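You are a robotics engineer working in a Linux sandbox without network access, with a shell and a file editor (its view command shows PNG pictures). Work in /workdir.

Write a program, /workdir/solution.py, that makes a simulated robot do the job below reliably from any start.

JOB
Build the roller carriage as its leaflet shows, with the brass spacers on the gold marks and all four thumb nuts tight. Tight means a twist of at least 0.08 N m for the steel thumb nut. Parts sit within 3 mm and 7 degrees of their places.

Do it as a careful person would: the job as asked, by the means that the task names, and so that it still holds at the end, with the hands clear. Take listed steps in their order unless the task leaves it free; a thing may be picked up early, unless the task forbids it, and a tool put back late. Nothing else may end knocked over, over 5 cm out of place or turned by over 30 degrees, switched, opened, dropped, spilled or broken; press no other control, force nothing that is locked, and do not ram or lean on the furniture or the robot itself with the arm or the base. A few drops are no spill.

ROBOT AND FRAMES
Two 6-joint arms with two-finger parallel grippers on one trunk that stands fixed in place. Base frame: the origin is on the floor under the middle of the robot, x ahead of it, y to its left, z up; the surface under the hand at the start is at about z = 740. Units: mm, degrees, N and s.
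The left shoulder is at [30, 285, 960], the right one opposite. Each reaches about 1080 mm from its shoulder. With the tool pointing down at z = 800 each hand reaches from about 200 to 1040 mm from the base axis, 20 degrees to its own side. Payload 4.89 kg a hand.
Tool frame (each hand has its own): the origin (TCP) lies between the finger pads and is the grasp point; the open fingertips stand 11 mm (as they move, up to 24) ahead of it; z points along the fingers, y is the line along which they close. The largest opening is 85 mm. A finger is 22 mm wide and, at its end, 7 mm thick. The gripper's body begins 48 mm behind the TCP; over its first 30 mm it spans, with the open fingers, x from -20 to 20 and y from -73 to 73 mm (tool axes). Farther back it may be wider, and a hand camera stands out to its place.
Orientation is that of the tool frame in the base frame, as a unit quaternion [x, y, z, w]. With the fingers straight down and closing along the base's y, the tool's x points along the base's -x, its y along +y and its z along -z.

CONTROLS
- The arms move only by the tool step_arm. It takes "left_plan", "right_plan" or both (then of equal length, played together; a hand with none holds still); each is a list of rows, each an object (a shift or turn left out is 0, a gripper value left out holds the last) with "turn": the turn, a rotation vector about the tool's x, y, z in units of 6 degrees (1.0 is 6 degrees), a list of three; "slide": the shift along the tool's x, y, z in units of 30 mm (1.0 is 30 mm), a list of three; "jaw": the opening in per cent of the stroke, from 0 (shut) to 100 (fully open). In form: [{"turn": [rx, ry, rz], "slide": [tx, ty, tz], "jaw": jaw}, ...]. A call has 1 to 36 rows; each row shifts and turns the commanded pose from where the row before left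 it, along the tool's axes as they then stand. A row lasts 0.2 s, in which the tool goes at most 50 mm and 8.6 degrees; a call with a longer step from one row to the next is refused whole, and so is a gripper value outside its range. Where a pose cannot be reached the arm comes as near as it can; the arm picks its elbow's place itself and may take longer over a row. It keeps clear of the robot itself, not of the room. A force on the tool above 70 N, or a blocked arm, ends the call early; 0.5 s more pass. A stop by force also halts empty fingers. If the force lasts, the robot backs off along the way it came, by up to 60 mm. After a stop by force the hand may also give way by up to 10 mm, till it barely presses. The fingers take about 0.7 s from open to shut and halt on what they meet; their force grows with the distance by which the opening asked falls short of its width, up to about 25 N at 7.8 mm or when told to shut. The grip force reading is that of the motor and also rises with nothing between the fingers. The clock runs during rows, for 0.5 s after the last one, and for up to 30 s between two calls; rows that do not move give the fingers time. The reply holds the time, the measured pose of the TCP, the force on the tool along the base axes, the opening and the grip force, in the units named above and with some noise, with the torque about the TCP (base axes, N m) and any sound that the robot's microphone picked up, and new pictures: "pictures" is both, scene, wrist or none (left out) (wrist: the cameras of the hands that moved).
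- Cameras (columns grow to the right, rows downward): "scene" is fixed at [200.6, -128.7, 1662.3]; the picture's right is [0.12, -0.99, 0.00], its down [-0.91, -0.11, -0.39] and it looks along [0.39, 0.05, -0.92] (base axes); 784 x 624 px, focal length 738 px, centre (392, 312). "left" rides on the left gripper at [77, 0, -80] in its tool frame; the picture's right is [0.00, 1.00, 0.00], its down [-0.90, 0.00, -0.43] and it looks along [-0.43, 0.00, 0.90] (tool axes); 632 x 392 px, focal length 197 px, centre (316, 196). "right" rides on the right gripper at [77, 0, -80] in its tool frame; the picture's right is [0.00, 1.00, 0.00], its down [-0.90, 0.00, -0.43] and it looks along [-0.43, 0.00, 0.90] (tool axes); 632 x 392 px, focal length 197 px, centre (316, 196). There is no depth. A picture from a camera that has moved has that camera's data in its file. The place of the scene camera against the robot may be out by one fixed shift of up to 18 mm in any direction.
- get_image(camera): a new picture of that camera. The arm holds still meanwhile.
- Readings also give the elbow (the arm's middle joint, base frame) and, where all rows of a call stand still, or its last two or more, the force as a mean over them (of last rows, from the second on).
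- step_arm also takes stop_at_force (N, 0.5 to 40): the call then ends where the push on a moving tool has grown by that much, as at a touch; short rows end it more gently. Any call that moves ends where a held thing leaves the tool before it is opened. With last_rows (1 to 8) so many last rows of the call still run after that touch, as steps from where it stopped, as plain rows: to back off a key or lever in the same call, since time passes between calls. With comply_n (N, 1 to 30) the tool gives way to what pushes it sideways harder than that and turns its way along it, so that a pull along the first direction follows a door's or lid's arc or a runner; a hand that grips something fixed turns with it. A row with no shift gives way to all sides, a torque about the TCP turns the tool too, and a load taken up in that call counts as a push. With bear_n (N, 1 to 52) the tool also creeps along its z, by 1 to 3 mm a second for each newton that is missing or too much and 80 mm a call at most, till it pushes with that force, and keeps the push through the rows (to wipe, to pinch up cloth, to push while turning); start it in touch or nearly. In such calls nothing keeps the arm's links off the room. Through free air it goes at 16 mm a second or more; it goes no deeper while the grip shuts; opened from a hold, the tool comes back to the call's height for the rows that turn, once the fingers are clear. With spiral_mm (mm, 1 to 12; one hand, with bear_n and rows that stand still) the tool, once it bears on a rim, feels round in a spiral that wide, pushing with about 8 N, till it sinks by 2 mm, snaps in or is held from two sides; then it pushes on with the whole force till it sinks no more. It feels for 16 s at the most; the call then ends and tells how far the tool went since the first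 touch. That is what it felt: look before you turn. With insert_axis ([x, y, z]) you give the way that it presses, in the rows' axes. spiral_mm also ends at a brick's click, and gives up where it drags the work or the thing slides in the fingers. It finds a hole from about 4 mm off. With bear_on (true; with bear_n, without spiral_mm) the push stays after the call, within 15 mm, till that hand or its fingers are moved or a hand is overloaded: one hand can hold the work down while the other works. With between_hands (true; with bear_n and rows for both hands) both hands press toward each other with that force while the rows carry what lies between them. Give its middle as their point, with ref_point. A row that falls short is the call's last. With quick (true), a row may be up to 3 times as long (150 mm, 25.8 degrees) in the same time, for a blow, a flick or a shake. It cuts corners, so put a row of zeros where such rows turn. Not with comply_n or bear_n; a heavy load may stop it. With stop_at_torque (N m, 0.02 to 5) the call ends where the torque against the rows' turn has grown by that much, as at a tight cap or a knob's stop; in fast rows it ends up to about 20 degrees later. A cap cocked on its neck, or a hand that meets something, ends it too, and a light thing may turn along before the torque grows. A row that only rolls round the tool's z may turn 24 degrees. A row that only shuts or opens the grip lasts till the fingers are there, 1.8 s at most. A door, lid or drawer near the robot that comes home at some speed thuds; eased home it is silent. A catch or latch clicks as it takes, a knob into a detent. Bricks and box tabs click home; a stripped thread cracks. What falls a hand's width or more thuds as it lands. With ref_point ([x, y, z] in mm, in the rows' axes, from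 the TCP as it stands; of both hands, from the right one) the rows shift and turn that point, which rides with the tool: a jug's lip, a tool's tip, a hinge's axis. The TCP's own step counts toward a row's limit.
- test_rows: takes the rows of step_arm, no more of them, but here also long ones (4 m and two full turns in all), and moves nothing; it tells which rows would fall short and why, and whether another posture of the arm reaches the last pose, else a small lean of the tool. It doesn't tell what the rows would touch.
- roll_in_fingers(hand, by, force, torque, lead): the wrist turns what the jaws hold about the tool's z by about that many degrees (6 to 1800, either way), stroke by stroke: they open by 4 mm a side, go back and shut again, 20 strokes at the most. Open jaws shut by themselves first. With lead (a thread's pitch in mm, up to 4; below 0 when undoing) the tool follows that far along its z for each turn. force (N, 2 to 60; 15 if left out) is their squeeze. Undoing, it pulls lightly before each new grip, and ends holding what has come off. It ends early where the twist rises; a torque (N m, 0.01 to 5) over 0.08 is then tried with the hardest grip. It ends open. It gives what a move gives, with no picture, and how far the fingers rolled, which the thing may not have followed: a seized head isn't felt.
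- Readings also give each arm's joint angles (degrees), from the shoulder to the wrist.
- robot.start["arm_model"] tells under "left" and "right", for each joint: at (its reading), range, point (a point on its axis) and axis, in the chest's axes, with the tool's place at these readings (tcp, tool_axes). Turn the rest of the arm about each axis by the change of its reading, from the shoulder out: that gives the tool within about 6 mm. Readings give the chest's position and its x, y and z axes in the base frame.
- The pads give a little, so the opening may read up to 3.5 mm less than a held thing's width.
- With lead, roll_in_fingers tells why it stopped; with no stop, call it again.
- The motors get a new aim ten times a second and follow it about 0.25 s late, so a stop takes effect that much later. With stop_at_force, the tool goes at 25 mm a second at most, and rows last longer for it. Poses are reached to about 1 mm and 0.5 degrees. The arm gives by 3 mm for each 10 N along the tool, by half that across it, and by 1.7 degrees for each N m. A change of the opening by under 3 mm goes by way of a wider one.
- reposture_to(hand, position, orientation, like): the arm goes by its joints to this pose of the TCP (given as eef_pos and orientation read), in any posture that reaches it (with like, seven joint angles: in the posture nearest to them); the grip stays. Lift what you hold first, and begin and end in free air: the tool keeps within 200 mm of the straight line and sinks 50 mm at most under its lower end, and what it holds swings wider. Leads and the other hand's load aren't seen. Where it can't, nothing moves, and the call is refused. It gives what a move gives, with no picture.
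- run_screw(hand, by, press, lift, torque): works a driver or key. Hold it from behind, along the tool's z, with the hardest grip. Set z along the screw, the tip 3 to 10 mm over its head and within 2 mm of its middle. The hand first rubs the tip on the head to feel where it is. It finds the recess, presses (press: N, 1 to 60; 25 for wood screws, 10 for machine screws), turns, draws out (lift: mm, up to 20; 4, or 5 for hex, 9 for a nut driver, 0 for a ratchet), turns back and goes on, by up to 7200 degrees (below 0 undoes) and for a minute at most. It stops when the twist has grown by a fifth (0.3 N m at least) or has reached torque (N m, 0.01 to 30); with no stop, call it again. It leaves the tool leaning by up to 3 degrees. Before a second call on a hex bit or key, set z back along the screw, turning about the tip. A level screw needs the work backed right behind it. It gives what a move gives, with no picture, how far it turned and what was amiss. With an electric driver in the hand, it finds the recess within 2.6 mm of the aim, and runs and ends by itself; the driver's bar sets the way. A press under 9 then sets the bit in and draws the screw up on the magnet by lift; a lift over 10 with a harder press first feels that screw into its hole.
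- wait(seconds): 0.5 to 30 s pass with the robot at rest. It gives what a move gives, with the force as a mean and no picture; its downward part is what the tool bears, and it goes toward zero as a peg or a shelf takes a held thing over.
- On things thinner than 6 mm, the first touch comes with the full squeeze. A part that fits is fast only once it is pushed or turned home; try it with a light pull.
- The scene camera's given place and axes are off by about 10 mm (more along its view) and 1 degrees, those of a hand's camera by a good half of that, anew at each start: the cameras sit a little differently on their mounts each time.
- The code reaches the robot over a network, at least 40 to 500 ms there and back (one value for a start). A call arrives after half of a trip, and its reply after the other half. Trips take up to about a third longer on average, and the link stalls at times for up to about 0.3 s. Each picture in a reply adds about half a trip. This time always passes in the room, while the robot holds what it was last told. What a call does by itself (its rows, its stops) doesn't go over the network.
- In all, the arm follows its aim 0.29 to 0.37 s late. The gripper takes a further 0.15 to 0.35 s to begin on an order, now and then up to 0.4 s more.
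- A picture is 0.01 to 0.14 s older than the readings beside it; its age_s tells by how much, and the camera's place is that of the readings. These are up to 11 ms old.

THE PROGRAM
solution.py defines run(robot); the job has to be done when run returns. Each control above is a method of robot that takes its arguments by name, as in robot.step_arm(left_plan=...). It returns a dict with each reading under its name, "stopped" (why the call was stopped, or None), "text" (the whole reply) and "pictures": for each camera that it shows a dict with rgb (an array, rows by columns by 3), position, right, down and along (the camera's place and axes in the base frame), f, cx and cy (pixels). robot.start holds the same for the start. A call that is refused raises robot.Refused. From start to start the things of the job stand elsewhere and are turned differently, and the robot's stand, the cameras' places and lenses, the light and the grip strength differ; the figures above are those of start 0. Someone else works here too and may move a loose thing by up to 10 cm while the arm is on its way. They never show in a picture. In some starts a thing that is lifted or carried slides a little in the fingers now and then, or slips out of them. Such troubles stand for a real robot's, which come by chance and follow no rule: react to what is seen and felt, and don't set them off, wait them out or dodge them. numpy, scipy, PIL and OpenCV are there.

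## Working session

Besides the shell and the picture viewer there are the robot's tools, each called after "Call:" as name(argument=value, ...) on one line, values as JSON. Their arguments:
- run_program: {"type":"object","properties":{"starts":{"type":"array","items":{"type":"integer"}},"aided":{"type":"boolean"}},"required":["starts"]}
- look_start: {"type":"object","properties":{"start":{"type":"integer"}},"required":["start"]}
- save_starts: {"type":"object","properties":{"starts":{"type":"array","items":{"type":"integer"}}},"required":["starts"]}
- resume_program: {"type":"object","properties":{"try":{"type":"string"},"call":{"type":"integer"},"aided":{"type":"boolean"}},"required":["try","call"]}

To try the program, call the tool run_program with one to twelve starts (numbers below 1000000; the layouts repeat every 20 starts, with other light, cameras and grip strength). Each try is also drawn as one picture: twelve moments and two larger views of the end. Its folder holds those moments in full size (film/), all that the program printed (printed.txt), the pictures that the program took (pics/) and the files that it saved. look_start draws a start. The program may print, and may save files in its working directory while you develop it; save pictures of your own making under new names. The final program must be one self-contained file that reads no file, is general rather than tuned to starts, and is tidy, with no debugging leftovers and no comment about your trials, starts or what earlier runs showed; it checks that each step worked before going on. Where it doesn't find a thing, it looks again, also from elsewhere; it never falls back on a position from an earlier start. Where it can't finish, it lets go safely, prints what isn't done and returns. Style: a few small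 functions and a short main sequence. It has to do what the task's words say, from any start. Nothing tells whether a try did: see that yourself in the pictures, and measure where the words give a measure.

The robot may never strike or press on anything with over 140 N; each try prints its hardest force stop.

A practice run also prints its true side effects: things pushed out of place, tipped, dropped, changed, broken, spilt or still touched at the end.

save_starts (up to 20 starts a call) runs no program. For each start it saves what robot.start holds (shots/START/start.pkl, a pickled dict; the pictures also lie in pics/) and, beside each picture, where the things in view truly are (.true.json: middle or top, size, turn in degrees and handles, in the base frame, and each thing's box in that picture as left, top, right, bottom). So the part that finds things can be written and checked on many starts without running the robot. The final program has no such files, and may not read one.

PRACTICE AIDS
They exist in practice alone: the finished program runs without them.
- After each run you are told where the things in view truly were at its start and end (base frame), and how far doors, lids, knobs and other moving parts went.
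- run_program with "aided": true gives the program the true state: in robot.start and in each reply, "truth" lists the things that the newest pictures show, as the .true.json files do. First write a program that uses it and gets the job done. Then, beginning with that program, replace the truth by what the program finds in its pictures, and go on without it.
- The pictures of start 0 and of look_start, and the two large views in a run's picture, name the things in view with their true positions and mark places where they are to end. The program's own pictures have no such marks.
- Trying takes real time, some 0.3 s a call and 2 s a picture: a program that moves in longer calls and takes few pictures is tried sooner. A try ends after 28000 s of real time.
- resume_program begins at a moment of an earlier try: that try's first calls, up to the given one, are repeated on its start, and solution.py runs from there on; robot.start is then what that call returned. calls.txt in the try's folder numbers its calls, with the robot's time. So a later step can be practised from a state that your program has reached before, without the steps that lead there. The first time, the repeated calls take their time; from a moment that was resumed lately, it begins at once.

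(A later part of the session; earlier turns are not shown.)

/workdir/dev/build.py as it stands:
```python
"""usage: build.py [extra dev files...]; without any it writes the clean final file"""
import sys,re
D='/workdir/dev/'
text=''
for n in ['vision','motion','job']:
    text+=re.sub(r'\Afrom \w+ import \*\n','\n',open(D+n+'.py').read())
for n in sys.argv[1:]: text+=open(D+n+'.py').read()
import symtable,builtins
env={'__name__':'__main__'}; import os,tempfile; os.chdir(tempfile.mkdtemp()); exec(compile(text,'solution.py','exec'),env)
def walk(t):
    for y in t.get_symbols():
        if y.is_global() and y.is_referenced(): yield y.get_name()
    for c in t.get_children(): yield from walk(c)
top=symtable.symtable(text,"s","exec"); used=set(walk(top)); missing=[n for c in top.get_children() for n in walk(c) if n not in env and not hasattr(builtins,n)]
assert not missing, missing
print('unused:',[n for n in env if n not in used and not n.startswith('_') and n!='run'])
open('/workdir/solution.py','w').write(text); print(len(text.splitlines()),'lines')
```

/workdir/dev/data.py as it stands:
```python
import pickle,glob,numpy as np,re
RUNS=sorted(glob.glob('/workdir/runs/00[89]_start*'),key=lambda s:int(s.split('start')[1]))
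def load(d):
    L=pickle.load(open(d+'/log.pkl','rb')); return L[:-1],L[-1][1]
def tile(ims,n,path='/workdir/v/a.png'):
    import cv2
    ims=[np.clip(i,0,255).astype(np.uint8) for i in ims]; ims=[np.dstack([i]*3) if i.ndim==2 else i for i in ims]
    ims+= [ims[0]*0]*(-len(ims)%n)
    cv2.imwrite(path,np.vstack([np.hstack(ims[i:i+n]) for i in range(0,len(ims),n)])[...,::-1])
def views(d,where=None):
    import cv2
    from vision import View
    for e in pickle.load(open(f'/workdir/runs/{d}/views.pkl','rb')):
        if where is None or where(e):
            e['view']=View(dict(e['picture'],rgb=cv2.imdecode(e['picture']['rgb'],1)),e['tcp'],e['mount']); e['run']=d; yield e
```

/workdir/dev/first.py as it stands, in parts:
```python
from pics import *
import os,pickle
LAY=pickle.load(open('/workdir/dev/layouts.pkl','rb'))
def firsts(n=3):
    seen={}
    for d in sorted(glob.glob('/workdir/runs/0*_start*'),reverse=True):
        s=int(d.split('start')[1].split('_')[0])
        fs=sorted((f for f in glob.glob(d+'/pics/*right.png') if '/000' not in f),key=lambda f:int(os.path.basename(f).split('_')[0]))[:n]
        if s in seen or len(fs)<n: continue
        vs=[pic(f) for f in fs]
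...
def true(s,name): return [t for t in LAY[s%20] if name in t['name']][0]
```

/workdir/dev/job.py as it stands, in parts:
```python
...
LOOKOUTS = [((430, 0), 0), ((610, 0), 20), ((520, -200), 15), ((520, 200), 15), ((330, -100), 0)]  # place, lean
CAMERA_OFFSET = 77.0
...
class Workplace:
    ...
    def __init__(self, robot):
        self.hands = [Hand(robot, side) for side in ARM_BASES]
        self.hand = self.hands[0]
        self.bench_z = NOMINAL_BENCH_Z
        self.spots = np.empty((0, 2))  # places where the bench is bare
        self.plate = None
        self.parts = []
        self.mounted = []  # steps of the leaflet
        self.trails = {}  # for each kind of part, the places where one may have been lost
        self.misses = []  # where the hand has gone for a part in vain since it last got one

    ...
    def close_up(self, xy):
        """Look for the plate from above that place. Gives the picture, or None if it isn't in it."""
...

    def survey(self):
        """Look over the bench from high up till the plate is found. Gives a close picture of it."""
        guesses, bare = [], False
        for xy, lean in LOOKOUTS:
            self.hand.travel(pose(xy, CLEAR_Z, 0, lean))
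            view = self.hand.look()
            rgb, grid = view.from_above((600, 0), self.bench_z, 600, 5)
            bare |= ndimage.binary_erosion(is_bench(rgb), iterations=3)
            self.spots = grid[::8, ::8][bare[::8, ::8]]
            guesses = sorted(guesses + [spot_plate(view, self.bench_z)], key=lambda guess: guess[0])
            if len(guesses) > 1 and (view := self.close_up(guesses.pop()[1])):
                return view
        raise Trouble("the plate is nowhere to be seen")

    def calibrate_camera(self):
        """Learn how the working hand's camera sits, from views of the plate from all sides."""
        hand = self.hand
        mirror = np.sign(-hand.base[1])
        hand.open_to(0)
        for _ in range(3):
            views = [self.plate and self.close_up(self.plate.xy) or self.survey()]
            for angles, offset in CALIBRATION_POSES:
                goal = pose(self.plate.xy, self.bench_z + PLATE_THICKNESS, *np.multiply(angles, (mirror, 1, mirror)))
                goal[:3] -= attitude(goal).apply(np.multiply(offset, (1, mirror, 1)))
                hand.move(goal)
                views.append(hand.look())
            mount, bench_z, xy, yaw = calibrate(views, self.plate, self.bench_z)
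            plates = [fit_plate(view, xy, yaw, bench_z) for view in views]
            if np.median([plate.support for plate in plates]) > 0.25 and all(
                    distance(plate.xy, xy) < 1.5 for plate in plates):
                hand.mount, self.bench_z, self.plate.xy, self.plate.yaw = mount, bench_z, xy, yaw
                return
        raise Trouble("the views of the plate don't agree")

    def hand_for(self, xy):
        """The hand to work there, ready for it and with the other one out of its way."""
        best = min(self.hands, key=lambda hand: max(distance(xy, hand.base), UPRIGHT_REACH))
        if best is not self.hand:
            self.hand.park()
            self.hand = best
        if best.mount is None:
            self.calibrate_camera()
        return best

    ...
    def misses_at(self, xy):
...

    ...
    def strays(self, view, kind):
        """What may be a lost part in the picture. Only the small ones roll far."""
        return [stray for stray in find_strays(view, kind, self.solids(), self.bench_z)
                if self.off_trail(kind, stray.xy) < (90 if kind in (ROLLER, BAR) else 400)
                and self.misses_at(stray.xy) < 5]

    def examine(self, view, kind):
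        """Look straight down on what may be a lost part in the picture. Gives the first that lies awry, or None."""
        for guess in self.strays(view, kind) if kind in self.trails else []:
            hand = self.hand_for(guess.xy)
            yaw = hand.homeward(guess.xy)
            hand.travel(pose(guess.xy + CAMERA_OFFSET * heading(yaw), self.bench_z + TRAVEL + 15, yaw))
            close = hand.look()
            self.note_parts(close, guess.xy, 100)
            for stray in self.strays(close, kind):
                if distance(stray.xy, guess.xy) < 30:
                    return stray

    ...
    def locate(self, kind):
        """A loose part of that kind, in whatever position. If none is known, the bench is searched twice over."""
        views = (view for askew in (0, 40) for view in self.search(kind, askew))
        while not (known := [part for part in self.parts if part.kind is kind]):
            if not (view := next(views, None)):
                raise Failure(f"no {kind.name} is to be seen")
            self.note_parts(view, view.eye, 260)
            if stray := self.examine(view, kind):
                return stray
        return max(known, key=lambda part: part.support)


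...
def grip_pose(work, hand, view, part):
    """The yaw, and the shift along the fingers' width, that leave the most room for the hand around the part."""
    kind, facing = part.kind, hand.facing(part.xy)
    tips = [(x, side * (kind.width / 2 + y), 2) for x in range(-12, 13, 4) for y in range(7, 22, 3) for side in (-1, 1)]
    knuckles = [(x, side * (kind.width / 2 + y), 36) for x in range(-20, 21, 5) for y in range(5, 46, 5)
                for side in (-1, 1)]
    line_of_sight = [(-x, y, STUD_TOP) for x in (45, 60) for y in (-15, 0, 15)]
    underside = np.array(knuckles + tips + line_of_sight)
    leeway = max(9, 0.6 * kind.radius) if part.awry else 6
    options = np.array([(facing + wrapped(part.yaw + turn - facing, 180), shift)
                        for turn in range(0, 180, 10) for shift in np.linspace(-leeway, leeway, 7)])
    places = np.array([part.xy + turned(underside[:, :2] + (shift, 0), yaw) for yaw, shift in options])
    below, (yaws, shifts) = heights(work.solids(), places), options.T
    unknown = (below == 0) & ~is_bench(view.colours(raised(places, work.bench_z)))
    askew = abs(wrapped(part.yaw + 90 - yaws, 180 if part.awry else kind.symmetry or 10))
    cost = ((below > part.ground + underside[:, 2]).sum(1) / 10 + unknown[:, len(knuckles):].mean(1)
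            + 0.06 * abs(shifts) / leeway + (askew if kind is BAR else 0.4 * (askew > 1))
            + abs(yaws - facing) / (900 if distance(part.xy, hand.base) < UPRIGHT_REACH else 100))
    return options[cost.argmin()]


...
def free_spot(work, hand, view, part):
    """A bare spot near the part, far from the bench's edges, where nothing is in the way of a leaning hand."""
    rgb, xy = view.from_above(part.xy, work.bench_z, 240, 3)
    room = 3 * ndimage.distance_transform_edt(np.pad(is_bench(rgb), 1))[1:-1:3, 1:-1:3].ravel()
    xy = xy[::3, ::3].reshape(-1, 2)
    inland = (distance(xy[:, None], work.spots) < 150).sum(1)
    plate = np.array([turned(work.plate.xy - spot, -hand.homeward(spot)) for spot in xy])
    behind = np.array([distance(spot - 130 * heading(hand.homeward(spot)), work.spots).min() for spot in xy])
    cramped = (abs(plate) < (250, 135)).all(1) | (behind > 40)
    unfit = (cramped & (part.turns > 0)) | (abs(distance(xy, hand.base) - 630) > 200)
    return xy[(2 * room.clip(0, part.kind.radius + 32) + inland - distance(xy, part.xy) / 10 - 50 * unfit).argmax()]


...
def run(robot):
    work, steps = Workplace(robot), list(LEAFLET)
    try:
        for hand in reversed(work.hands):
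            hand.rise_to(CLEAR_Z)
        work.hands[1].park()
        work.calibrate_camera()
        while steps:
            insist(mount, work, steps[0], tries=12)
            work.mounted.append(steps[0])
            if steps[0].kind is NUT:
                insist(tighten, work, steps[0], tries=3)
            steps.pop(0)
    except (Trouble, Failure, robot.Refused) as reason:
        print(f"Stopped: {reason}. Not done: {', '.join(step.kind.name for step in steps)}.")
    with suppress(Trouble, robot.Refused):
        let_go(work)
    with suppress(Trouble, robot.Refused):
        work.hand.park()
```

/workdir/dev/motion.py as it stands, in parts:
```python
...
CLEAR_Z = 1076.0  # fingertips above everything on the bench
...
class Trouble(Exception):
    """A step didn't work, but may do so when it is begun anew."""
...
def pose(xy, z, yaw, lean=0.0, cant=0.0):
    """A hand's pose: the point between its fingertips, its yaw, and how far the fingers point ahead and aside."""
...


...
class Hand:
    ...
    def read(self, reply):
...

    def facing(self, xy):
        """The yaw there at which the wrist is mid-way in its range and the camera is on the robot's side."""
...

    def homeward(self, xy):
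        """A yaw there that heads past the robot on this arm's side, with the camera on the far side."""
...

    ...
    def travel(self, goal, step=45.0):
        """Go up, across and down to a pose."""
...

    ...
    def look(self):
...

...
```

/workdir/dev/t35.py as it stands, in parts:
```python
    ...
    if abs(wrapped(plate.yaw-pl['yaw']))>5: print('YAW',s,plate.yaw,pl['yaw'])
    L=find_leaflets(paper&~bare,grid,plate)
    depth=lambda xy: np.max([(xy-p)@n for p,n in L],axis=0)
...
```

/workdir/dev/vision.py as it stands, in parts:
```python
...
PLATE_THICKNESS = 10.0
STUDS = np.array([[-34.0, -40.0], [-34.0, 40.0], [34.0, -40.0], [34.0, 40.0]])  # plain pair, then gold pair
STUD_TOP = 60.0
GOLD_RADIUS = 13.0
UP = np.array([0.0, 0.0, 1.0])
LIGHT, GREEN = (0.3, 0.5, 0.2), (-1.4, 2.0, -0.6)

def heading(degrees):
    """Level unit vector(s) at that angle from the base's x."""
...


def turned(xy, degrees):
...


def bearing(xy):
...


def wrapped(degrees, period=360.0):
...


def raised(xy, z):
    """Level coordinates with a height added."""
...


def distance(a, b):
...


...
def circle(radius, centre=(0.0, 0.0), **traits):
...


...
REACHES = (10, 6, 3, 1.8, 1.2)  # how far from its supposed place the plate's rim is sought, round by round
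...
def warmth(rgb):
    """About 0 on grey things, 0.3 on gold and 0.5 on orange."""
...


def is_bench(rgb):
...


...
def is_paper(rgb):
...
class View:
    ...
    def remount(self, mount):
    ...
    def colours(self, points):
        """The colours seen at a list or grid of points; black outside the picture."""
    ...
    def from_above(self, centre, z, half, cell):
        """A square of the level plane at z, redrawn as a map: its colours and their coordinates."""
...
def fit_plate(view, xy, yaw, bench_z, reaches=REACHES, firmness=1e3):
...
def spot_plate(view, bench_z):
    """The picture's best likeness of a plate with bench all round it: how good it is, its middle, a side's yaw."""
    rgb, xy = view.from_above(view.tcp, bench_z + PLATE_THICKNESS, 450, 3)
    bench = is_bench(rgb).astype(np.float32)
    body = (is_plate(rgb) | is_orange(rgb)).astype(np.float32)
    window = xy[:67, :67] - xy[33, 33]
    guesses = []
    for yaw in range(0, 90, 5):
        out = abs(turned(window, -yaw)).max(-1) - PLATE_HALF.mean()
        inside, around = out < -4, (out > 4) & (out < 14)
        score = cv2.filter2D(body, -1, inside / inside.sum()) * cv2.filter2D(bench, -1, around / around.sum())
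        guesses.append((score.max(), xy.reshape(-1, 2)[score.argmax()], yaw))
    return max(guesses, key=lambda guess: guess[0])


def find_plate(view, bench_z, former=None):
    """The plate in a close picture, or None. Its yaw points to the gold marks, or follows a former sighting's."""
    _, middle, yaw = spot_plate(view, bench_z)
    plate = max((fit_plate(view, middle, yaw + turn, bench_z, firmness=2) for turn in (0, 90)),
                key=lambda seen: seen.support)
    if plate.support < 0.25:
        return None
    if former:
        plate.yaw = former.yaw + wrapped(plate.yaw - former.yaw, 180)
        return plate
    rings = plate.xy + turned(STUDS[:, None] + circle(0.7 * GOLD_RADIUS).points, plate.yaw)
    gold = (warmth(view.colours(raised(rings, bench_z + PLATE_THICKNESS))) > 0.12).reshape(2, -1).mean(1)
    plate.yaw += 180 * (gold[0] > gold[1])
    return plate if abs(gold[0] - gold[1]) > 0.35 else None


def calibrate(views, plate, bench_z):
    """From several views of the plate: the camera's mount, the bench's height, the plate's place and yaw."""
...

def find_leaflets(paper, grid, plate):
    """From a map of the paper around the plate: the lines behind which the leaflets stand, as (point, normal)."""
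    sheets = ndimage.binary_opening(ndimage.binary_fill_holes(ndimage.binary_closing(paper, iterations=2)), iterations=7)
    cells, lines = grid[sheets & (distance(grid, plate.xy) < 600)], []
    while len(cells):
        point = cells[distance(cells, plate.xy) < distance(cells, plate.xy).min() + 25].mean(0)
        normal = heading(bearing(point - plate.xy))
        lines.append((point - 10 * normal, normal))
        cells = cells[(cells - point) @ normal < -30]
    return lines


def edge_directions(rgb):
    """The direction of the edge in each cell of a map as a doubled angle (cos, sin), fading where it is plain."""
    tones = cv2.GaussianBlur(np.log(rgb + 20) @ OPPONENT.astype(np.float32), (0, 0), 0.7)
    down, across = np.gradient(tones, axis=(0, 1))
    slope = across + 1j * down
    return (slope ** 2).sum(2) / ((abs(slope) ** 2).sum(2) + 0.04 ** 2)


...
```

View /workdir/v/a.png

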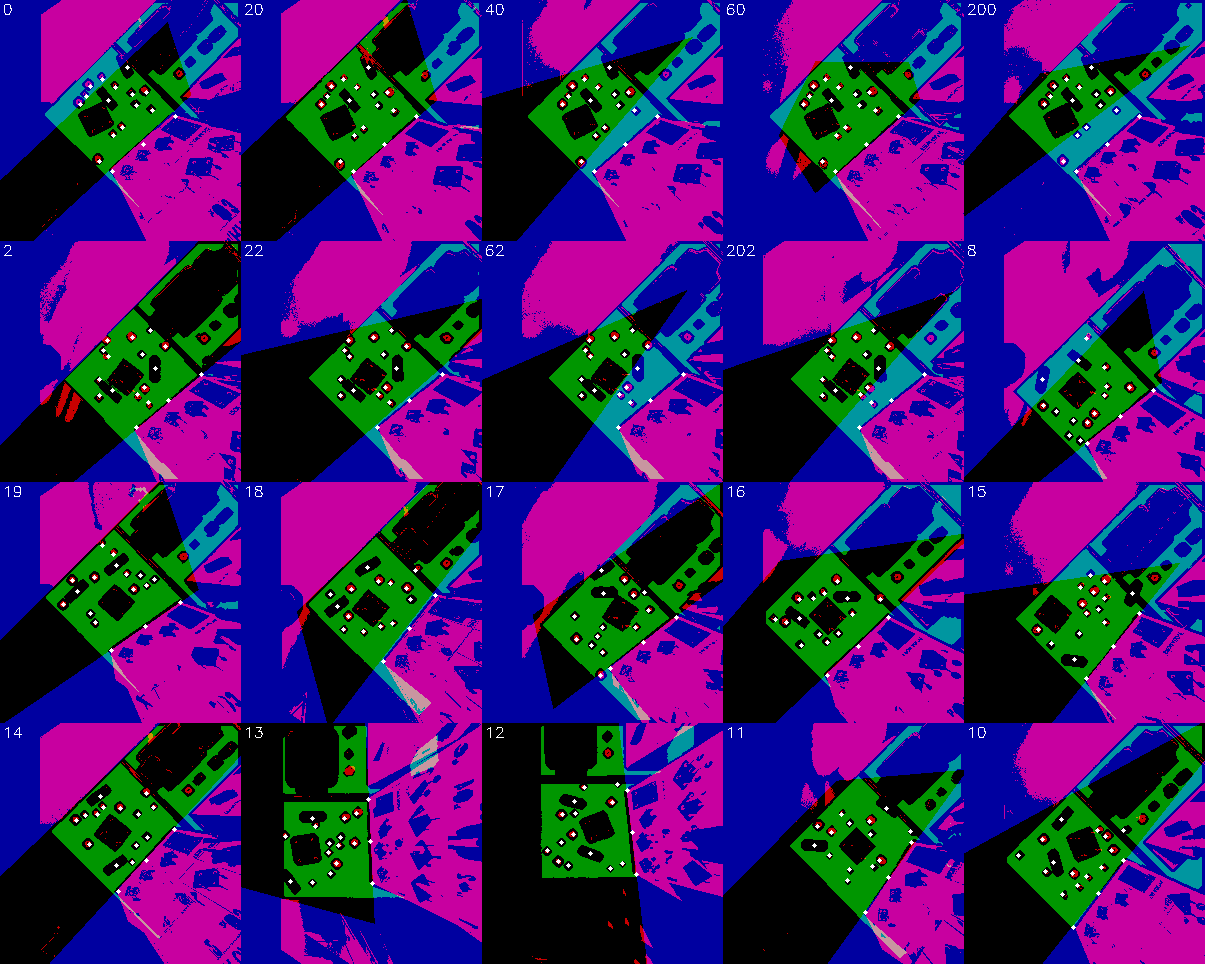

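```bash
cd /workdir; python3 - <<'E'
p='dev/vision.py'; s=open(p).read()
a=s.index('def find_leaflets'); b=s.index('def edge_directions')
s=s[:a]+'''def find_leaflets(paper, grid, plate):
    """From a map of what is as bright as paper: the lines behind which printed sheets stand, as (point, normal)."""
    sheets, _ = ndimage.label(ndimage.binary_opening(ndimage.binary_fill_holes(paper), iterations=7))
    printed = np.bincount(sheets.ravel(), ndimage.binary_erosion(~paper).ravel()) > 100
    cells, lines = grid[printed[sheets] & (sheets > 0)], []
    while len(cells):
        ranges = distance(cells, plate.xy)
        point = cells[(ranges < ranges.min() + 25) & (distance(cells, cells[ranges.argmin()]) < 200)].mean(0)
        normal = heading(bearing(point - plate.xy))
        lines.append((point - 10 * normal, normal))
        cells = cells[(cells - point) @ normal < -40]
    return lines


'''+s[b:]
open(p,'w').write(s)
E
python3 dev/t35.py
```

```text
95 [[   1. -430. -454. -479. -156.]
 [   1.  -11.  -10.  -13.  -99.]
 [   1.   -1.   -2.   -3.  -65.]
 [   2.    9.    7.    6.  -34.]
 [   2.   22.   20.   26.    8.]]
[[   0.    0.    2.   14.   20.   26.  -70.]
 [   2.    2.    2. -430. -454. -479.  -26.]
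 [  11.  211.    1.  -11.  -22.  -33.  -67.]
 [  17.   17.    1.   10.    7.    3.    8.]
 [  17.   57.    1.    2.    5.    8.   -2.]
 [  17.  217.    1.    4.    2.    1.    1.]]
```

View /workdir/v/a.png

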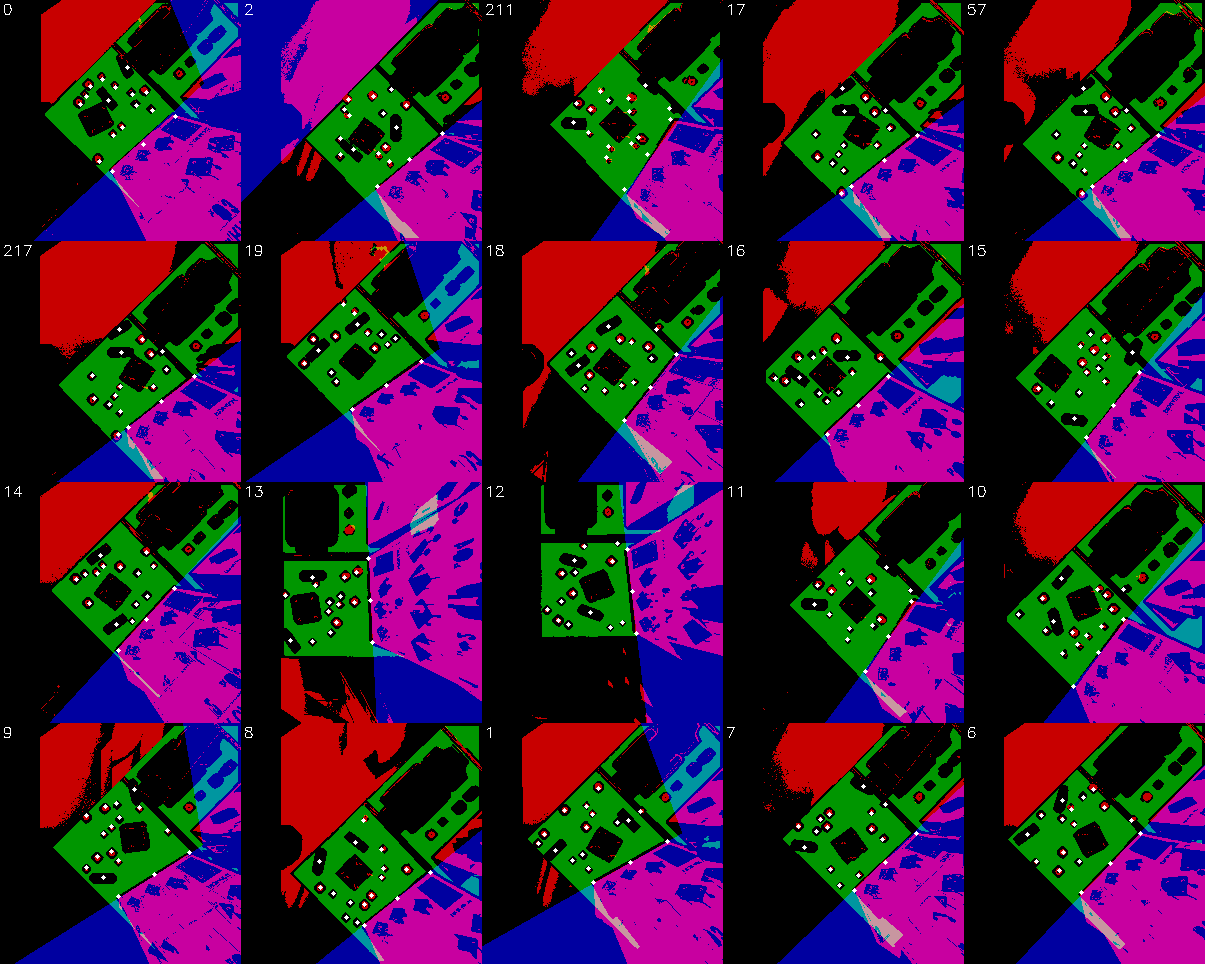

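```bash
cd /workdir; python3 - <<'E'
p='dev/job.py'; s=open(p).read()
def rep(a,b):
    global s
    assert s.count(a)==1,a
    s=s.replace(a,b)
rep('''        self.spots = np.empty((0, 2))  # places where the bench is bare
''','''        self.spots = np.empty((0, 2))  # places where the bench is bare
        self.leaflets = []  # the lines behind which they stand
''')
a=s.index('        guesses, bare = [], False'); b=s.index('    def calibrate_camera')
s=s[:a]+'''        guesses = []
        for view in self.overviews():
            guesses = sorted(guesses + [spot_plate(view, self.bench_z)], key=lambda guess: guess[0])
            if len(guesses) > 1 and guesses[-1][0] > 0.5 and (view := self.close_up(guesses.pop()[1])):
                return view
        raise Trouble("the plate is nowhere to be seen")

'''+s[b:]
rep('''    def survey(self):
        """Look over the bench from high up till the plate is found. Gives a close picture of it."""
''','''    def overviews(self):
        """Pictures of the bench from high up."""
        for xy, lean in LOOKOUTS:
            self.hand.travel(pose(xy, CLEAR_Z, 0, lean))
            yield self.hand.look()

    def survey(self):
        """Look over the bench till the plate is found. Gives a close picture of it."""
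''')
rep('''    def hand_for(self, xy):''','''    def map_bench(self):
        """Learn where the bench is bare and where the leaflets stand on it."""
        bare = paper = False
        for view in self.overviews():
            rgb, grid = view.from_above((600, 0), self.bench_z, 600, 5)
            bare |= ndimage.binary_erosion(is_bench(rgb), iterations=3)
            paper |= is_paper(rgb)
        self.leaflets = find_leaflets(paper & ~bare, grid, self.plate)
        self.spots = grid[::8, ::8][(bare & (self.past_leaflets(grid) < -10))[::8, ::8]]

    def past_leaflets(self, xy):
        """How far a place lies beyond the foot of the leaflets; below 0 in front of them."""
        return np.max([(xy - point) @ normal for point, normal in self.leaflets], axis=0)

    def hand_for(self, xy):''')
rep('''        """What may be a lost part in the picture. Only the small ones roll far."""''','''        """What may be a lost part in the picture, where a hand can get at it. Only the small ones roll far."""''')
rep("and self.misses_at(stray.xy) < 5]","and self.past_leaflets(stray.xy) < 45 and self.misses_at(stray.xy) < 5]")
rep('''            yaw = hand.homeward(guess.xy)
            hand.travel(pose(guess.xy + CAMERA''','''            yaw = hand.homeward(guess.xy)
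            yaw = min(yaw, 2 * hand.facing(guess.xy) - yaw,
                      key=lambda yaw: max(self.past_leaflets(guess.xy + CAMERA_OFFSET * heading(yaw)), -30))
            hand.travel(pose(guess.xy + CAMERA''')
rep('''    underside = np.array(knuckles + tips + line_of_sight)
''','''    camera = [(-CAMERA_OFFSET - 25, y, 85) for y in (-40, 40)]
    underside = np.array(tips + line_of_sight + knuckles + camera)
''')
rep('''    cost = ((below > part.ground + underside[:, 2]).sum(1) / 10 + unknown[:, len(knuckles):].mean(1)
''','''    shove = (work.past_leaflets(places) - LEAFLET_LEAN * underside[:, 2]).max(1).clip(0)
    cost = (((below > part.ground + underside[:, 2]).sum(1) + shove) / 10
            + unknown[:, :len(tips + line_of_sight)].mean(1)
''')
rep('''    plate = np.array([turned(work.plate.xy - spot, -hand.homeward(spot)) for spot in xy])
    behind = np.array([distance(spot - 130 * heading(hand.homeward(spot)), work.spots).min() for spot in xy])
    cramped = (abs(plate) < (250, 135)).all(1) | (behind > 40)
    unfit = (cramped & (part.turns > 0)) | (abs(distance(xy, hand.base) - 630) > 200)
''','''    yaws = [hand.homeward(spot) for spot in xy]
    plate = np.array([turned(work.plate.xy - spot, -yaw) for spot, yaw in zip(xy, yaws)])
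    wrist = np.array([xy + along * heading(yaws) for along in (-120, 260)])
    cramped = (abs(plate) < (250, 135)).all(1) | (work.past_leaflets(wrist) > -20).any(0)
    unfit = (cramped & (part.turns > 0)) | (work.past_leaflets(xy) > -60) | (abs(distance(xy, hand.base) - 630) > 200)
''')
rep('''        work.calibrate_camera()
        while''','''        work.calibrate_camera()
        work.map_bench()
        while''')
rep('''f"no {kind.name} is to be seen"''','''f"no {kind.name} is to be seen within reach"''')
open(p,'w').write(s)
p='dev/vision.py'; s=open(p).read()
rep('''GOLD_RADIUS = 13.0
''','''GOLD_RADIUS = 13.0
LEAFLET_LEAN = 0.36  # how far a leaflet's face falls back for each mm that it rises
''')
open(p,'w').write(s)
E
cat > dev/t36.py <<'E'
import sys,glob
from job import *
from data import views
np.set_printoptions(suppress=True,precision=1,linewidth=200)
rng=np.random.default_rng(0); n=bad=0
for d in sorted(glob.glob('/workdir/runs/02[56]_*')+glob.glob('/workdir/runs/03[01]_*')):
    es=list(views(d.split('/')[-1],lambda e:'calibrate_camera' in e['stack'] and e['side']=='right'))[2:10]
    vs=[e['view'] for e in es]
    ref=calibrate(vs,find_plate(vs[0],740),740)
    for k in range(4):
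        err=rng.normal(size=6)*[3.5,3.5,6,.4,.4,.4]*float(sys.argv[1])
        for v in vs: v.remount(ref[0]+err)
        p=find_plate(vs[0],740); n+=1
        if not p or abs(wrapped(p.yaw-ref[3]))>5: print(d[-12:],'no plate',err); bad+=1; continue
        m=calibrate(vs,p,740)
        if abs(m[0]-ref[0]).max()>0.8: print(d[-12:],'cal',err,m[0]-ref[0]); bad+=1
print(n,bad)
E
python3 dev/t36.py 2
```

```text
/026_start64 no plate [ -2.1  -2.4 -30.1  -0.7  -0.2   1.2]
120 1
```

```bash
cd /workdir; python3 - <<'E'
def rep(a,b):
    global s
    assert s.count(a)==1,a
    s=s.replace(a,b)
p='dev/job.py'; s=open(p).read()
rep("self.leaflets = []  # the lines behind which they stand","self.leaflets = np.empty((0, 3))  # the lines behind which they stand")
rep("np.max([(xy - point) @ normal for point, normal in self.leaflets], axis=0)","(raised(xy, 1.0) @ self.leaflets.T).max(-1, initial=-np.inf)")
open(p,'w').write(s)
p='dev/vision.py'; s=open(p).read()
rep("the lines behind which printed sheets stand, as (point, normal).","the lines ax + by + c = 0 behind which printed sheets stand.")
rep("lines.append((point - 10 * normal, normal))","lines.append((*normal, 10 - point @ normal))")
rep("""< -40]
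    return lines""","""< -40]
    return np.reshape(lines, (-1, 3))""")
open(p,'w').write(s)
E
python3 dev/t36.py 3.2; sed -i 's/fit_plate(view, middle, yaw + turn, bench_z, firmness=2)/fit_plate(view, middle, yaw + turn, bench_z, (18, *REACHES), firmness=2)/' dev/vision.py;  python3 dev/t36.py 3.2
```

```text
/025_start43 no plate [ -4.9 -13.1  33.4  -0.6   0.4  -0.3]
/025_start44 no plate [11.2 -6.9 35.  -1.7 -0.8  1.2]
/025_start46 no plate [ 7.8 -8.5 27.3  0.9  1.1  1.5]
/025_start49 no plate [  3.6  -4.  -36.5  -0.1  -1.    1.4]
/025_start49 no plate [-5.9 -2.6 34.9 -0.1  0.1 -1.9]
/025_start52 no plate [-14.1 -13.2 -34.   -1.2  -4.   -1.5]
/026_start53 cal [ -9.3  26.3 -13.5  -0.6  -1.4  -0.4] [11.7 24.9 20.2  5.8 -5.2 -1.1]
/026_start55 no plate [ -2.5  -5.9 -56.4   0.1  -1.4  -1.3]
/026_start59 no plate [  3.6 -12.   22.8  -2.2  -1.3   0.3]
/026_start59 no plate [ 18.9   7.  -29.4   2.6  -0.5  -1.1]
/026_start60 cal [-15.4  22.4  18.2  -0.5  -1.   -1.2] [-18.9  59.8 -22.4   7.1  -4.4   7.2]
/026_start61 no plate [-16.1  23.7 -25.8   1.2  -1.4   1.5]
/026_start65 no plate [-8.  -3.9 26.   0.  -1.   0.2]
/026_start65 no plate [-15.    4.   24.8   0.6  -2.2  -0.9]
/026_start66 no plate [ 21.6  21.  -32.9  -0.2   0.4  -1. ]
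/030_start77 no plate [ 5.3 17.4 34.8  0.1  1.1  1.2]
/031_start72 no plate [-6.7  8.6 45.9 -2.2 -1.   1.4]
/031_start72 no plate [ -1.6  13.  -19.4   0.4  -0.2   0.2]
/031_start73 cal [ 9.5 -6.8 26.4  0.4  0.6  0.7] [ 3.4  4.3 -1.   0.6  0.6 -2.6]
120 19
/025_start43 no plate [ -4.9 -13.1  33.4  -0.6   0.4  -0.3]
/025_start44 cal [11.2 -6.9 35.  -1.7 -0.8  1.2] [ 4.7 16.9 38.3  7.4 -1.8  2.8]
/025_start49 no plate [  3.6  -4.  -36.5  -0.1  -1.    1.4]
/025_start49 no plate [-5.9 -2.6 34.9 -0.1  0.1 -1.9]
/025_start52 no plate [-14.1 -13.2 -34.   -1.2  -4.   -1.5]
/026_start53 cal [ -9.3  26.3 -13.5  -0.6  -1.4  -0.4] [ 8.4 27.4 15.6  5.3 -3.9 -3.2]
/026_start55 no plate [ -2.5  -5.9 -56.4   0.1  -1.4  -1.3]
/026_start59 no plate [ 18.9   7.  -29.4   2.6  -0.5  -1.1]
/026_start60 cal [-15.4  22.4  18.2  -0.5  -1.   -1.2] [ -8.8  56.4 -18.2   6.7  -8.8  10.9]
/026_start61 no plate [-16.1  23.7 -25.8   1.2  -1.4   1.5]
/026_start64 cal [ -3.3  -3.9 -48.1  -1.1  -0.2   1.9] [ -0.6  -9.1 -26.9  -3.1   0.2   2.2]
/026_start66 cal [ 21.6  21.  -32.9  -0.2   0.4  -1. ] [ 12.6  11.5 -26.7   0.4  -3.2   1.4]
/030_start68 no plate [  9.1  -2.3 -30.3   0.5  -1.5  -2.2]
/030_start71 no plate [-11.5   7.2 -29.3  -0.7   0.   -1.6]
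/030_start77 no plate [ 5.3 17.4 34.8  0.1  1.1  1.2]
/031_start72 no plate [-6.7  8.6 45.9 -2.2 -1.   1.4]
/031_start73 no plate [ 9.5 -6.8 26.4  0.4  0.6  0.7]
120 17
```

```bash
cd /workdir; python3 - <<'E'
s=open('dev/t36.py').read()
s=s.replace("print(d[-12:],'no plate',err);","sc,mi,y=spot_plate(vs[0],740); print(d[-12:],'no plate',err,round(sc,2),round(wrapped(y-ref[3],180)),[(round(q.support,2),round(wrapped(q.yaw-ref[3],180)),q.growth) for t in (0,90) for q in [fit_plate(vs[0],mi,y+t,740,(18,*REACHES),firmness=2)]]);")
open('dev/t37.py','w').write(s)
E
python3 dev/t37.py 3.2 | sed 's/np.float64//g; s/array//g' | grep "no plate"; python3 dev/build.py hooks x_notight
```

```text
/025_start43 no plate [ -4.9 -13.1  33.4  -0.6   0.4  -0.3] 0.69 88 [((0.49), -89, ([-4.3])), ((0.47), 1, ([-7.6]))]
/025_start49 no plate [  3.6  -4.  -36.5  -0.1  -1.    1.4] 0.71 88 [((0.47), 88, ([2.8])), ((0.47), -2, ([6.8]))]
/025_start49 no plate [-5.9 -2.6 34.9 -0.1  0.1 -1.9] 0.75 8 [((0.44), 2, ([-7.1])), ((0.49), -88, ([-3.6]))]
/025_start52 no plate [-14.1 -13.2 -34.   -1.2  -4.   -1.5] 0.79 1 [((0.32), -1, ([4.6])), ((0.36), 89, ([1.1]))]
/026_start55 no plate [ -2.5  -5.9 -56.4   0.1  -1.4  -1.3] 0.55 -90 [((0.29), -90, ([0.5])), ((0.29), 0, ([0.9]))]
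/026_start59 no plate [ 18.9   7.  -29.4   2.6  -0.5  -1.1] 0.74 -86 [((0.42), -89, ([1.9])), ((0.32), 1, ([5.5]))]
/026_start61 no plate [-16.1  23.7 -25.8   1.2  -1.4   1.5] 0.66 90 [((0.5), 88, ([3.])), ((0.42), -2, ([6.5]))]
/030_start68 no plate [  9.1  -2.3 -30.3   0.5  -1.5  -2.2] 0.76 2 [((0.44), 1, ([5.3])), ((0.47), -89, ([1.5]))]
/030_start71 no plate [-11.5   7.2 -29.3  -0.7   0.   -1.6] 0.75 -89 [((0.4), -89, ([2.])), ((0.37), 1, ([5.8]))]
/030_start77 no plate [ 5.3 17.4 34.8  0.1  1.1  1.2] 0.75 2 [((0.47), 0, ([-5.4])), ((0.49), 89, ([-1.9]))]
/031_start72 no plate [-6.7  8.6 45.9 -2.2 -1.   1.4] 0.71 6 [((0.17), -1, ([-6.8])), ((0.32), 89, ([-4.3]))]
/031_start73 no plate [ 9.5 -6.8 26.4  0.4  0.6  0.7] 0.78 89 [((0.49), 90, ([-2.6])), ((0.41), 0, ([-6.2]))]
unused: []
1243 lines
```

Call:
run_program(starts=[213,217], aided=true)

```text
start 213: the program ran to its end; ended at 881 s after 462 calls; force stops 0; side effects: none; picture: runs/033_start213/film.png
truly, at the start (base frame, mm): black carriage plate middle [323.0, 33.0, 770.0], turned -9.0 degrees; round spacer middle [354.0, 196.0, 746.0], turned 90.0 degrees; white guide roller middle [474.0, 102.0, 746.0], turned -87.0 degrees; round spacer middle [370.0, -87.0, 746.0], turned -12.0 degrees; white guide roller middle [563.0, -2.0, 746.0], turned 151.0 degrees; brass spacer middle [439.0, -2.0, 746.0], turned 68.0 degrees; white guide roller middle [575.0, -149.0, 746.0], turned 88.0 degrees; brass spacer middle [495.0, -31.0, 746.0], turned -47.0 degrees; white guide roller middle [516.0, -125.0, 746.0], turned 167.0 degrees; orange bridge bar middle [247.0, 191.0, 744.0], turned 145.0 degrees; orange bridge bar middle [354.0, -127.0, 744.0], turned 87.0 degrees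; steel thumb nut middle [486.0, 12.0, 747.0], turned 146.0 degrees; steel thumb nut middle [433.0, 47.0, 747.0], turned 150.0 degrees; steel thumb nut middle [220.0, -36.0, 747.0], turned 154.0 degrees; steel thumb nut middle [444.0, 150.0, 747.0], turned -103.0 degrees; spares box leaflet middle [724.0, -490.0, 873.0], turned -90.0 degrees
truly, at the end (base frame, mm): black carriage plate middle [322.0, 33.0, 770.0], turned -10.0 degrees; white guide roller middle [362.0, 66.0, 768.0], turned -57.0 degrees; white guide roller middle [282.0, -1.0, 768.0], turned -79.0 degrees; brass spacer middle [363.0, 67.0, 756.0], turned 110.0 degrees; white guide roller middle [295.0, 78.0, 768.0], turned 138.0 degrees; brass spacer middle [349.0, -12.0, 756.0], turned -70.0 degrees; white guide roller middle [349.0, -12.0, 768.0], turned 127.0 degrees; orange bridge bar middle [289.0, 39.0, 778.0], turned 170.0 degrees; orange bridge bar middle [356.0, 28.0, 778.0], turned 170.0 degrees; steel thumb nut middle [295.0, 78.0, 796.0], turned -168.0 degrees; steel thumb nut middle [282.0, -1.0, 796.0], turned -89.0 degrees; steel thumb nut middle [362.0, 67.0, 796.0], turned 164.0 degrees; steel thumb nut middle [349.0, -12.0, 796.0], turned -69.0 degrees; flat spares box middle [350.0, -422.0, 741.0], turned -180.0 degrees; flat spares box right side middle [255.0, -422.0, 741.0], turned to -0.0 degrees (shut 90.0, open 0.0); flat spares box front wall middle [350.0, -322.0, 741.0], turned to -0.0 degrees (shut 90.0, open 0.0)
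truly, parts that move: flat spares box inner wall turns from 90 (shut) to 0 (open) degrees: 0 at the start, 0 to 0 on the way, 0 at the end; flat spares box left front ear turns from 90 (shut) to 0 (open) degrees: -0 at the start, -0 to -0 on the way, -0 at the end; flat spares box right side turns from 90 (shut) to 0 (open) degrees: -0 at the start, -0 to -0 on the way, -0 at the end; flat spares box front wall turns from 90 (shut) to 0 (open) degrees: -0 at the start, -0 to -0 on the way, -0 at the end
Trying again: the part has slipped out of the fingers.
Trying again: the part has slipped out of the fingers.
Putting a fallen thumb nut right.
Putting a fallen thumb nut right.
Trying again: the part has slipped out of the fingers.
Putting a fallen thumb nut right.
calls 462 rt 944

start 217: the program ran to its end; ended at 930 s after 410 calls; force stops 0; side effects: none; picture: runs/033_start217/film.png
truly, at the start (base frame, mm): black carriage plate middle [688.0, 61.0, 770.0], turned -147.0 degrees; round spacer middle [602.0, 125.0, 746.0], turned -104.0 degrees; white guide roller middle [589.0, 367.0, 746.0], turned 64.0 degrees; round spacer middle [575.0, 171.0, 746.0], turned 150.0 degrees; white guide roller middle [469.0, 186.0, 746.0], turned 28.0 degrees; brass spacer middle [546.0, 215.0, 746.0], turned -94.0 degrees; white guide roller middle [708.0, -110.0, 746.0], turned -99.0 degrees; brass spacer middle [808.0, -50.0, 746.0], turned 137.0 degrees; white guide roller middle [754.0, -37.0, 746.0], turned -165.0 degrees; orange bridge bar middle [607.0, -46.0, 744.0], turned -91.0 degrees; orange bridge bar middle [596.0, -158.0, 744.0], turned 59.0 degrees; steel thumb nut middle [765.0, 126.0, 747.0], turned 127.0 degrees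; steel thumb nut middle [602.0, 252.0, 747.0], turned -75.0 degrees; steel thumb nut middle [461.0, 71.0, 747.0], turned -164.0 degrees; steel thumb nut middle [830.0, 40.0, 747.0], turned 68.0 degrees; flat spares box right front ear middle [760.0, -258.0, 741.0], turned to -0.0 degrees (shut 90.0, open 0.0)
truly, at the end (base frame, mm): black carriage plate middle [687.0, 61.0, 770.0], turned -147.0 degrees; white guide roller middle [679.0, 9.0, 768.0], turned -43.0 degrees; white guide roller middle [636.0, 76.0, 768.0], turned 91.0 degrees; white guide roller middle [737.0, 46.0, 768.0], turned -97.0 degrees; white guide roller middle [694.0, 113.0, 768.0], turned -162.0 degrees; orange bridge bar middle [658.0, 42.0, 778.0], turned 33.0 degrees; orange bridge bar middle [715.0, 79.0, 778.0], turned -147.0 degrees; steel thumb nut middle [679.0, 9.0, 796.0], turned 89.0 degrees; steel thumb nut middle [636.0, 76.0, 796.0], turned -2.0 degrees; steel thumb nut middle [737.0, 45.0, 796.0], turned 178.0 degrees; steel thumb nut middle [694.0, 113.0, 796.0], turned 131.0 degrees
truly, parts that move: flat spares box right front ear turns from 90 (shut) to 0 (open) degrees: -0 at the start, -0 to -0 on the way, -0 at the end; flat spares box inner wall turns from 90 (shut) to 0 (open) degrees: 0 at the start, 0 to 0 on the way, 0 at the end; flat spares box left front ear turns from 90 (shut) to 0 (open) degrees: -0 at the start, -0 to -0 on the way, -0 at the end
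Trying again: the part has slipped out of the fingers.
calls 410 rt 976
```

```bash
cd /workdir; grep "< calibrate" runs/033_start213/log.txt; python3 - <<'E'
p='dev/vision.py'; s=open(p).read()
a=s.index('def find_plate'); b=s.index('def calibrate')
s=s[:a]+'''def points_to_gold(view, plate, bench_z):
    rings = plate.xy + turned(STUDS[:, None] + circle(0.7 * GOLD_RADIUS).points, plate.yaw)
    behind, ahead = (warmth(view.colours(raised(rings, bench_z + PLATE_THICKNESS))) > 0.12).reshape(2, -1).mean(1)
    return ahead > behind + 0.3


def find_plate(view, bench_z, former=None):
    """The plate in a close picture, or None. Its yaw points to the gold marks, or follows a former sighting's."""
    _, middle, yaw = spot_plate(view, bench_z)
    fits = [fit_plate(view, middle, yaw + turn, bench_z, (18, *REACHES), firmness=2) for turn in range(0, 360, 90)]
    plates = [plate for plate in fits if plate.support > 0.25
              and (abs(wrapped(plate.yaw - former.yaw)) <= 90 if former else points_to_gold(view, plate, bench_z))]
    return max(plates, key=lambda plate: plate.support, default=None)


'''+s[b:]
open(p,'w').write(s)
E
python3 dev/t36.py 3.2; sed -i 's/L=find_leaflets(paper&~bare,grid,plate)/L=[(-l[2]*l[:2],l[:2]) for l in find_leaflets(paper\&~bare,grid,plate)]/' dev/t35.py; python3 dev/t35.py | head -5; grep -n "past_leaf\|> locate\|< locate" runs/033_start217/log.txt | cut -c1-120 | head -40
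```

```text
[25 46s rt47] < calibrate [[  -4.92  -39.5  -119.72    0.25    0.57    0.4 ] 740.01 [322.79  33.22] 350.45] 
/025_start43 cal [ -4.9 -13.1  33.4  -0.6   0.4  -0.3] [-1.3 -2.8 27.5  1.5 -2.4  6.6]
/025_start44 cal [11.2 -6.9 35.  -1.7 -0.8  1.2] [ 4.7 16.9 38.3  7.4 -1.8  2.8]
/025_start49 cal [  3.6  -4.  -36.5  -0.1  -1.    1.4] [  1.1   7.  -38.5   0.3  -0.1   0.7]
/025_start49 cal [-5.9 -2.6 34.9 -0.1  0.1 -1.9] [-28.6  25.   14.3   5.9  10.8  -4.1]
/025_start52 cal [-14.1 -13.2 -34.   -1.2  -4.   -1.5] [ 31.9 -41.1  -4.6  -5.3 -14.5  12. ]
/026_start53 cal [ -9.3  26.3 -13.5  -0.6  -1.4  -0.4] [ 8.4 27.4 15.6  5.3 -3.9 -3.2]
/026_start55 no plate [ -2.5  -5.9 -56.4   0.1  -1.4  -1.3]
/026_start60 cal [-15.4  22.4  18.2  -0.5  -1.   -1.2] [ -8.8  56.4 -18.2   6.7  -8.8  10.9]
/026_start64 cal [ -3.3  -3.9 -48.1  -1.1  -0.2   1.9] [ -0.6  -9.1 -26.9  -3.1   0.2   2.2]
/026_start66 cal [ 21.6  21.  -32.9  -0.2   0.4  -1. ] [ 12.8  11.5 -26.8   0.4  -3.2   1.4]
/031_start72 no plate [-6.7  8.6 45.9 -2.2 -1.   1.4]
/031_start73 cal [ 9.5 -6.8 26.4  0.4  0.6  0.7] [ 3.3  4.2 -0.7  0.6  0.6 -2.5]
120 12
95 [[   1. -430. -454. -479. -156.]
 [   1.  -11.  -10.  -13.  -99.]
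 [   1.   -1.   -2.   -3.  -65.]
 [   2.    9.    7.    6.  -34.]
 [   2.   22.   20.   26.    8.]]
56:[36 78s rt73]  > locate [ round spacer]
61:[39 84s rt82]  < locate <round spacer [601.43 125.49] yaw -0.0 sup 0.95 gr [-0.05 -0.01]> 
110:[66 147s rt140]  > locate [ round spacer]
111:[66 147s rt140]  < locate <round spacer [662.88 145.78] yaw 0.0 sup 0.96 gr [ 0.19 -0.04]> 
153:[86 191s rt183]  > locate [ round spacer]
154:[86 191s rt183]  < locate <round spacer [574.03 171.16] yaw -0.0 sup 0.75 gr [ 0.04 -0.06]> 
200:[108 237s rt233]  > locate [ brass spacer]
201:[108 237s rt233]  < locate <brass spacer [545.87 215.34] yaw 26.3 sup 0.82 gr [-0.31  0.11]> 
243:[128 280s rt274]  > locate [ brass spacer]
244:[128 280s rt274]  < locate <brass spacer [809.11 -50.47] yaw 18.2 sup 0.78 gr [-0.08  0.11]> 
286:[148 326s rt319]  > locate [ guide roller]
287:[148 326s rt319]  < locate <guide roller [753.52 -37.25] yaw -0.0 sup 0.93 gr [0.05 0.09 0.08]> 
329:[168 370s rt363]  > locate [ guide roller]
330:[168 370s rt363]  < locate <guide roller [ 707.97 -111.02] yaw -0.0 sup 0.84 gr [0.64 0.12 0.05]> 
372:[188 412s rt403]  > locate [ guide roller]
373:[188 412s rt403]  < locate <guide roller [468.54 186.65] yaw 0.0 sup 0.78 gr [0.19 0.09 0.06]> 
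415:[208 454s rt443]  > locate [ guide roller]
472:[246 569s rt570]  < locate <guide roller [589.36 367.21] yaw -0.0 sup 0.86 gr [0.35 0.08 0.11]> 
515:[267 620s rt620]  > locate [ bridge bar]
516:[267 620s rt620]  < locate <bridge bar [ 596.16 -158.16] yaw 58.9 sup 0.96 gr [ 0.19  0.19 -0.19]> 
573:[299 691s rt695]  > locate [ bridge bar]
574:[299 691s rt695]  < locate <bridge bar [606.74 -45.74] yaw 88.8 sup 0.91 gr [0.1  0.18 0.07]> 
616:[319 737s rt744]  > locate [ thumb nut]
617:[319 737s rt744]  < locate <thumb nut [829.7   39.91] yaw -0.0 sup 0.98 gr [ 0.39 -0.16]> 
663:[342 786s rt808]  > locate [ thumb nut]
664:[342 786s rt808]  < locate <thumb nut [460.95  71.43] yaw -0.0 sup 0.96 gr [ 0.27 -0.07]> 
709:[365 834s rt865]  > locate [ thumb nut]
710:[365 834s rt865]  < locate <thumb nut [602.2  251.23] yaw 0.0 sup 0.95 gr [ 0.45 -0.18]> 
752:[385 872s rt915]  > locate [ thumb nut]
753:[385 872s rt915]  < locate <thumb nut [765.07 126.32] yaw 0.0 sup 0.87 gr [0.4  0.01]> 
```

```bash
cd /workdir; sed -n 415,472p runs/033_start217/log.txt | grep pictures | sed 's/{.*}//; s/ F .*//' ; cat dev/x_stage.py
```

```text
[211 461s rt447]     . r 1r  at [639.79 120.51 875.24  42.68   8.14  -0.02]
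[213 468s rt457]     . r 1r  at [759.81 120.4  875.93  37.67   7.87   0.02]
[215 477s rt468]     . r 1r  at [561.86  38.15 873.63  42.8    7.99   0.05]
[217 484s rt477]     . r 1r  at [760.8  -79.8  873.32  25.83   7.82  -0.21]
[223 505s rt497]     . l 1r  at [758.3  62.9 898.5  -0.   -0.   -0. ]
[225 509s rt502]     . l 1r  at [674.22 143.66 836.6   49.9    0.15  -0.06]
[227 513s rt506]     . l 1r  at [673.66 118.03 813.6   99.98   0.09  -0.07]
[229 518s rt510]     . l 1r  at [743.44  70.76 833.52  29.94  -0.15 -15.02]
[231 522s rt514]     . l 1r  at [706.81  53.37 859.69 -19.94  18.1   -0.03]
[233 527s rt519]     . l 1r  at [722.79  16.05 832.31 -70.03   0.09  14.95]
[235 532s rt523]     . l 1r  at [ 639.16   26.47  813.2  -140.01   -0.07   -0.15]
[237 536s rt527]     . l 1r  at [634.26  -4.87 836.2  -80.1   -0.09   0.07]
[240 543s rt533]     . l 1r  at [839.38 161.4  876.43 -18.35   7.99  -0.13]
[242 552s rt544]     . l 1r  at [478.26 -39.28 875.04 -47.76   8.05   0.33]
[244 561s rt556]     . l 1r  at [918.36  80.15 874.76 -21.54  16.25  -0.05]
[246 569s rt566]     . l 1r  at [639.71 320.68 874.74  -9.65   8.07   0.12]

# practice only: lay parts down gently in awkward places, then let the program find them
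_PLANS = [
    {1: ((0, 66), 0), 7: ((62, 0), 0), 8: ((0, 5), 0, 70), 9: ((75, 0), 0), 13: ((34, 5), 0)},
    {3: ((34, 24), 0), 6: ((-34, 18), 0), 7: ((0, -68), 0), 8: ((0, 85), 0, 20), 9: ((66, 5), 0, 30), 12: ((48, -10), 0), 13: ((0, 42), 0)}]
_line_up = line_up
def line_up(work, hand, step):
    plan = _S.setdefault('plan', _PLANS[_WHICH(work)])
    if len(work.mounted) not in plan: return _line_up(work, hand, step)
    place, turns, *ang = plan.pop(len(work.mounted)); start = hand.taken_at[:2]
    _say('STAGE', step.kind.name, place, turns); print('STAGE', _S['call'], step.kind.name, place, turns)
    part = Sighting(start, 0, 0, None, step.kind, turns=turns)
    if turns:
        set_right(work, hand, hand.look(), part); work.trails[step.kind].pop()
        if not work.trails[step.kind]: del work.trails[step.kind]
        if place is not None:
            hand.look(); t = min((t for t in _S['truth'] if step.kind.name in t['name']), key=lambda t: distance(t['centre'], hand.at))
            hand.open_to(step.kind.width + 16)
            hand.move(pose(t['centre'], hand.aim[2], hand.aim[3])); hand.lower_to(work.bench_z + 2, step=3); hand.grip(step.kind, True); hand.rise_to(work.bench_z + TRAVEL)
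    if place is not None:
        xy = work.on_plate(np.array(place, float))
        yaws = work.plate.yaw + (np.array([90]) if step.kind is BAR else np.arange(0, 180, 15)) + (90 if step.kind is BAR else 0)
        pts = np.array([(x, s * (step.kind.width / 2 + y)) for x in range(-14, 15, 4) for y in range(0, 16, 3) for s in (-1, 1)])
        yaw = min(yaws, key=lambda y: heights(work.solids(), xy + turned(pts, y)).sum())
        if step.kind is BAR: yaw = work.plate.yaw + 90 + sum(ang)
        hand.travel(pose(xy, work.bench_z + TRAVEL, hand.facing(xy) + wrapped(yaw - hand.facing(xy), 180)), step=30)
        hand.lower_to(work.bench_z + 2, step=3); hand.shift(z=1); hand.release(8); hand.rise_to(work.bench_z + TRAVEL)
    hand.open_to(0); hand.look()
    hand.lost_along = np.linspace(start, hand.at[:2], 12)
    _say('STAGED'); raise Trouble('staged')
_insist = insist
def insist(action, work, step, tries):
    try: _insist(action, work, step, 5)
    except Failure as e: print('FAILURE', _S['call'], e)
_WHICH = lambda work: int(work.plate.xy[0] > 600)
```

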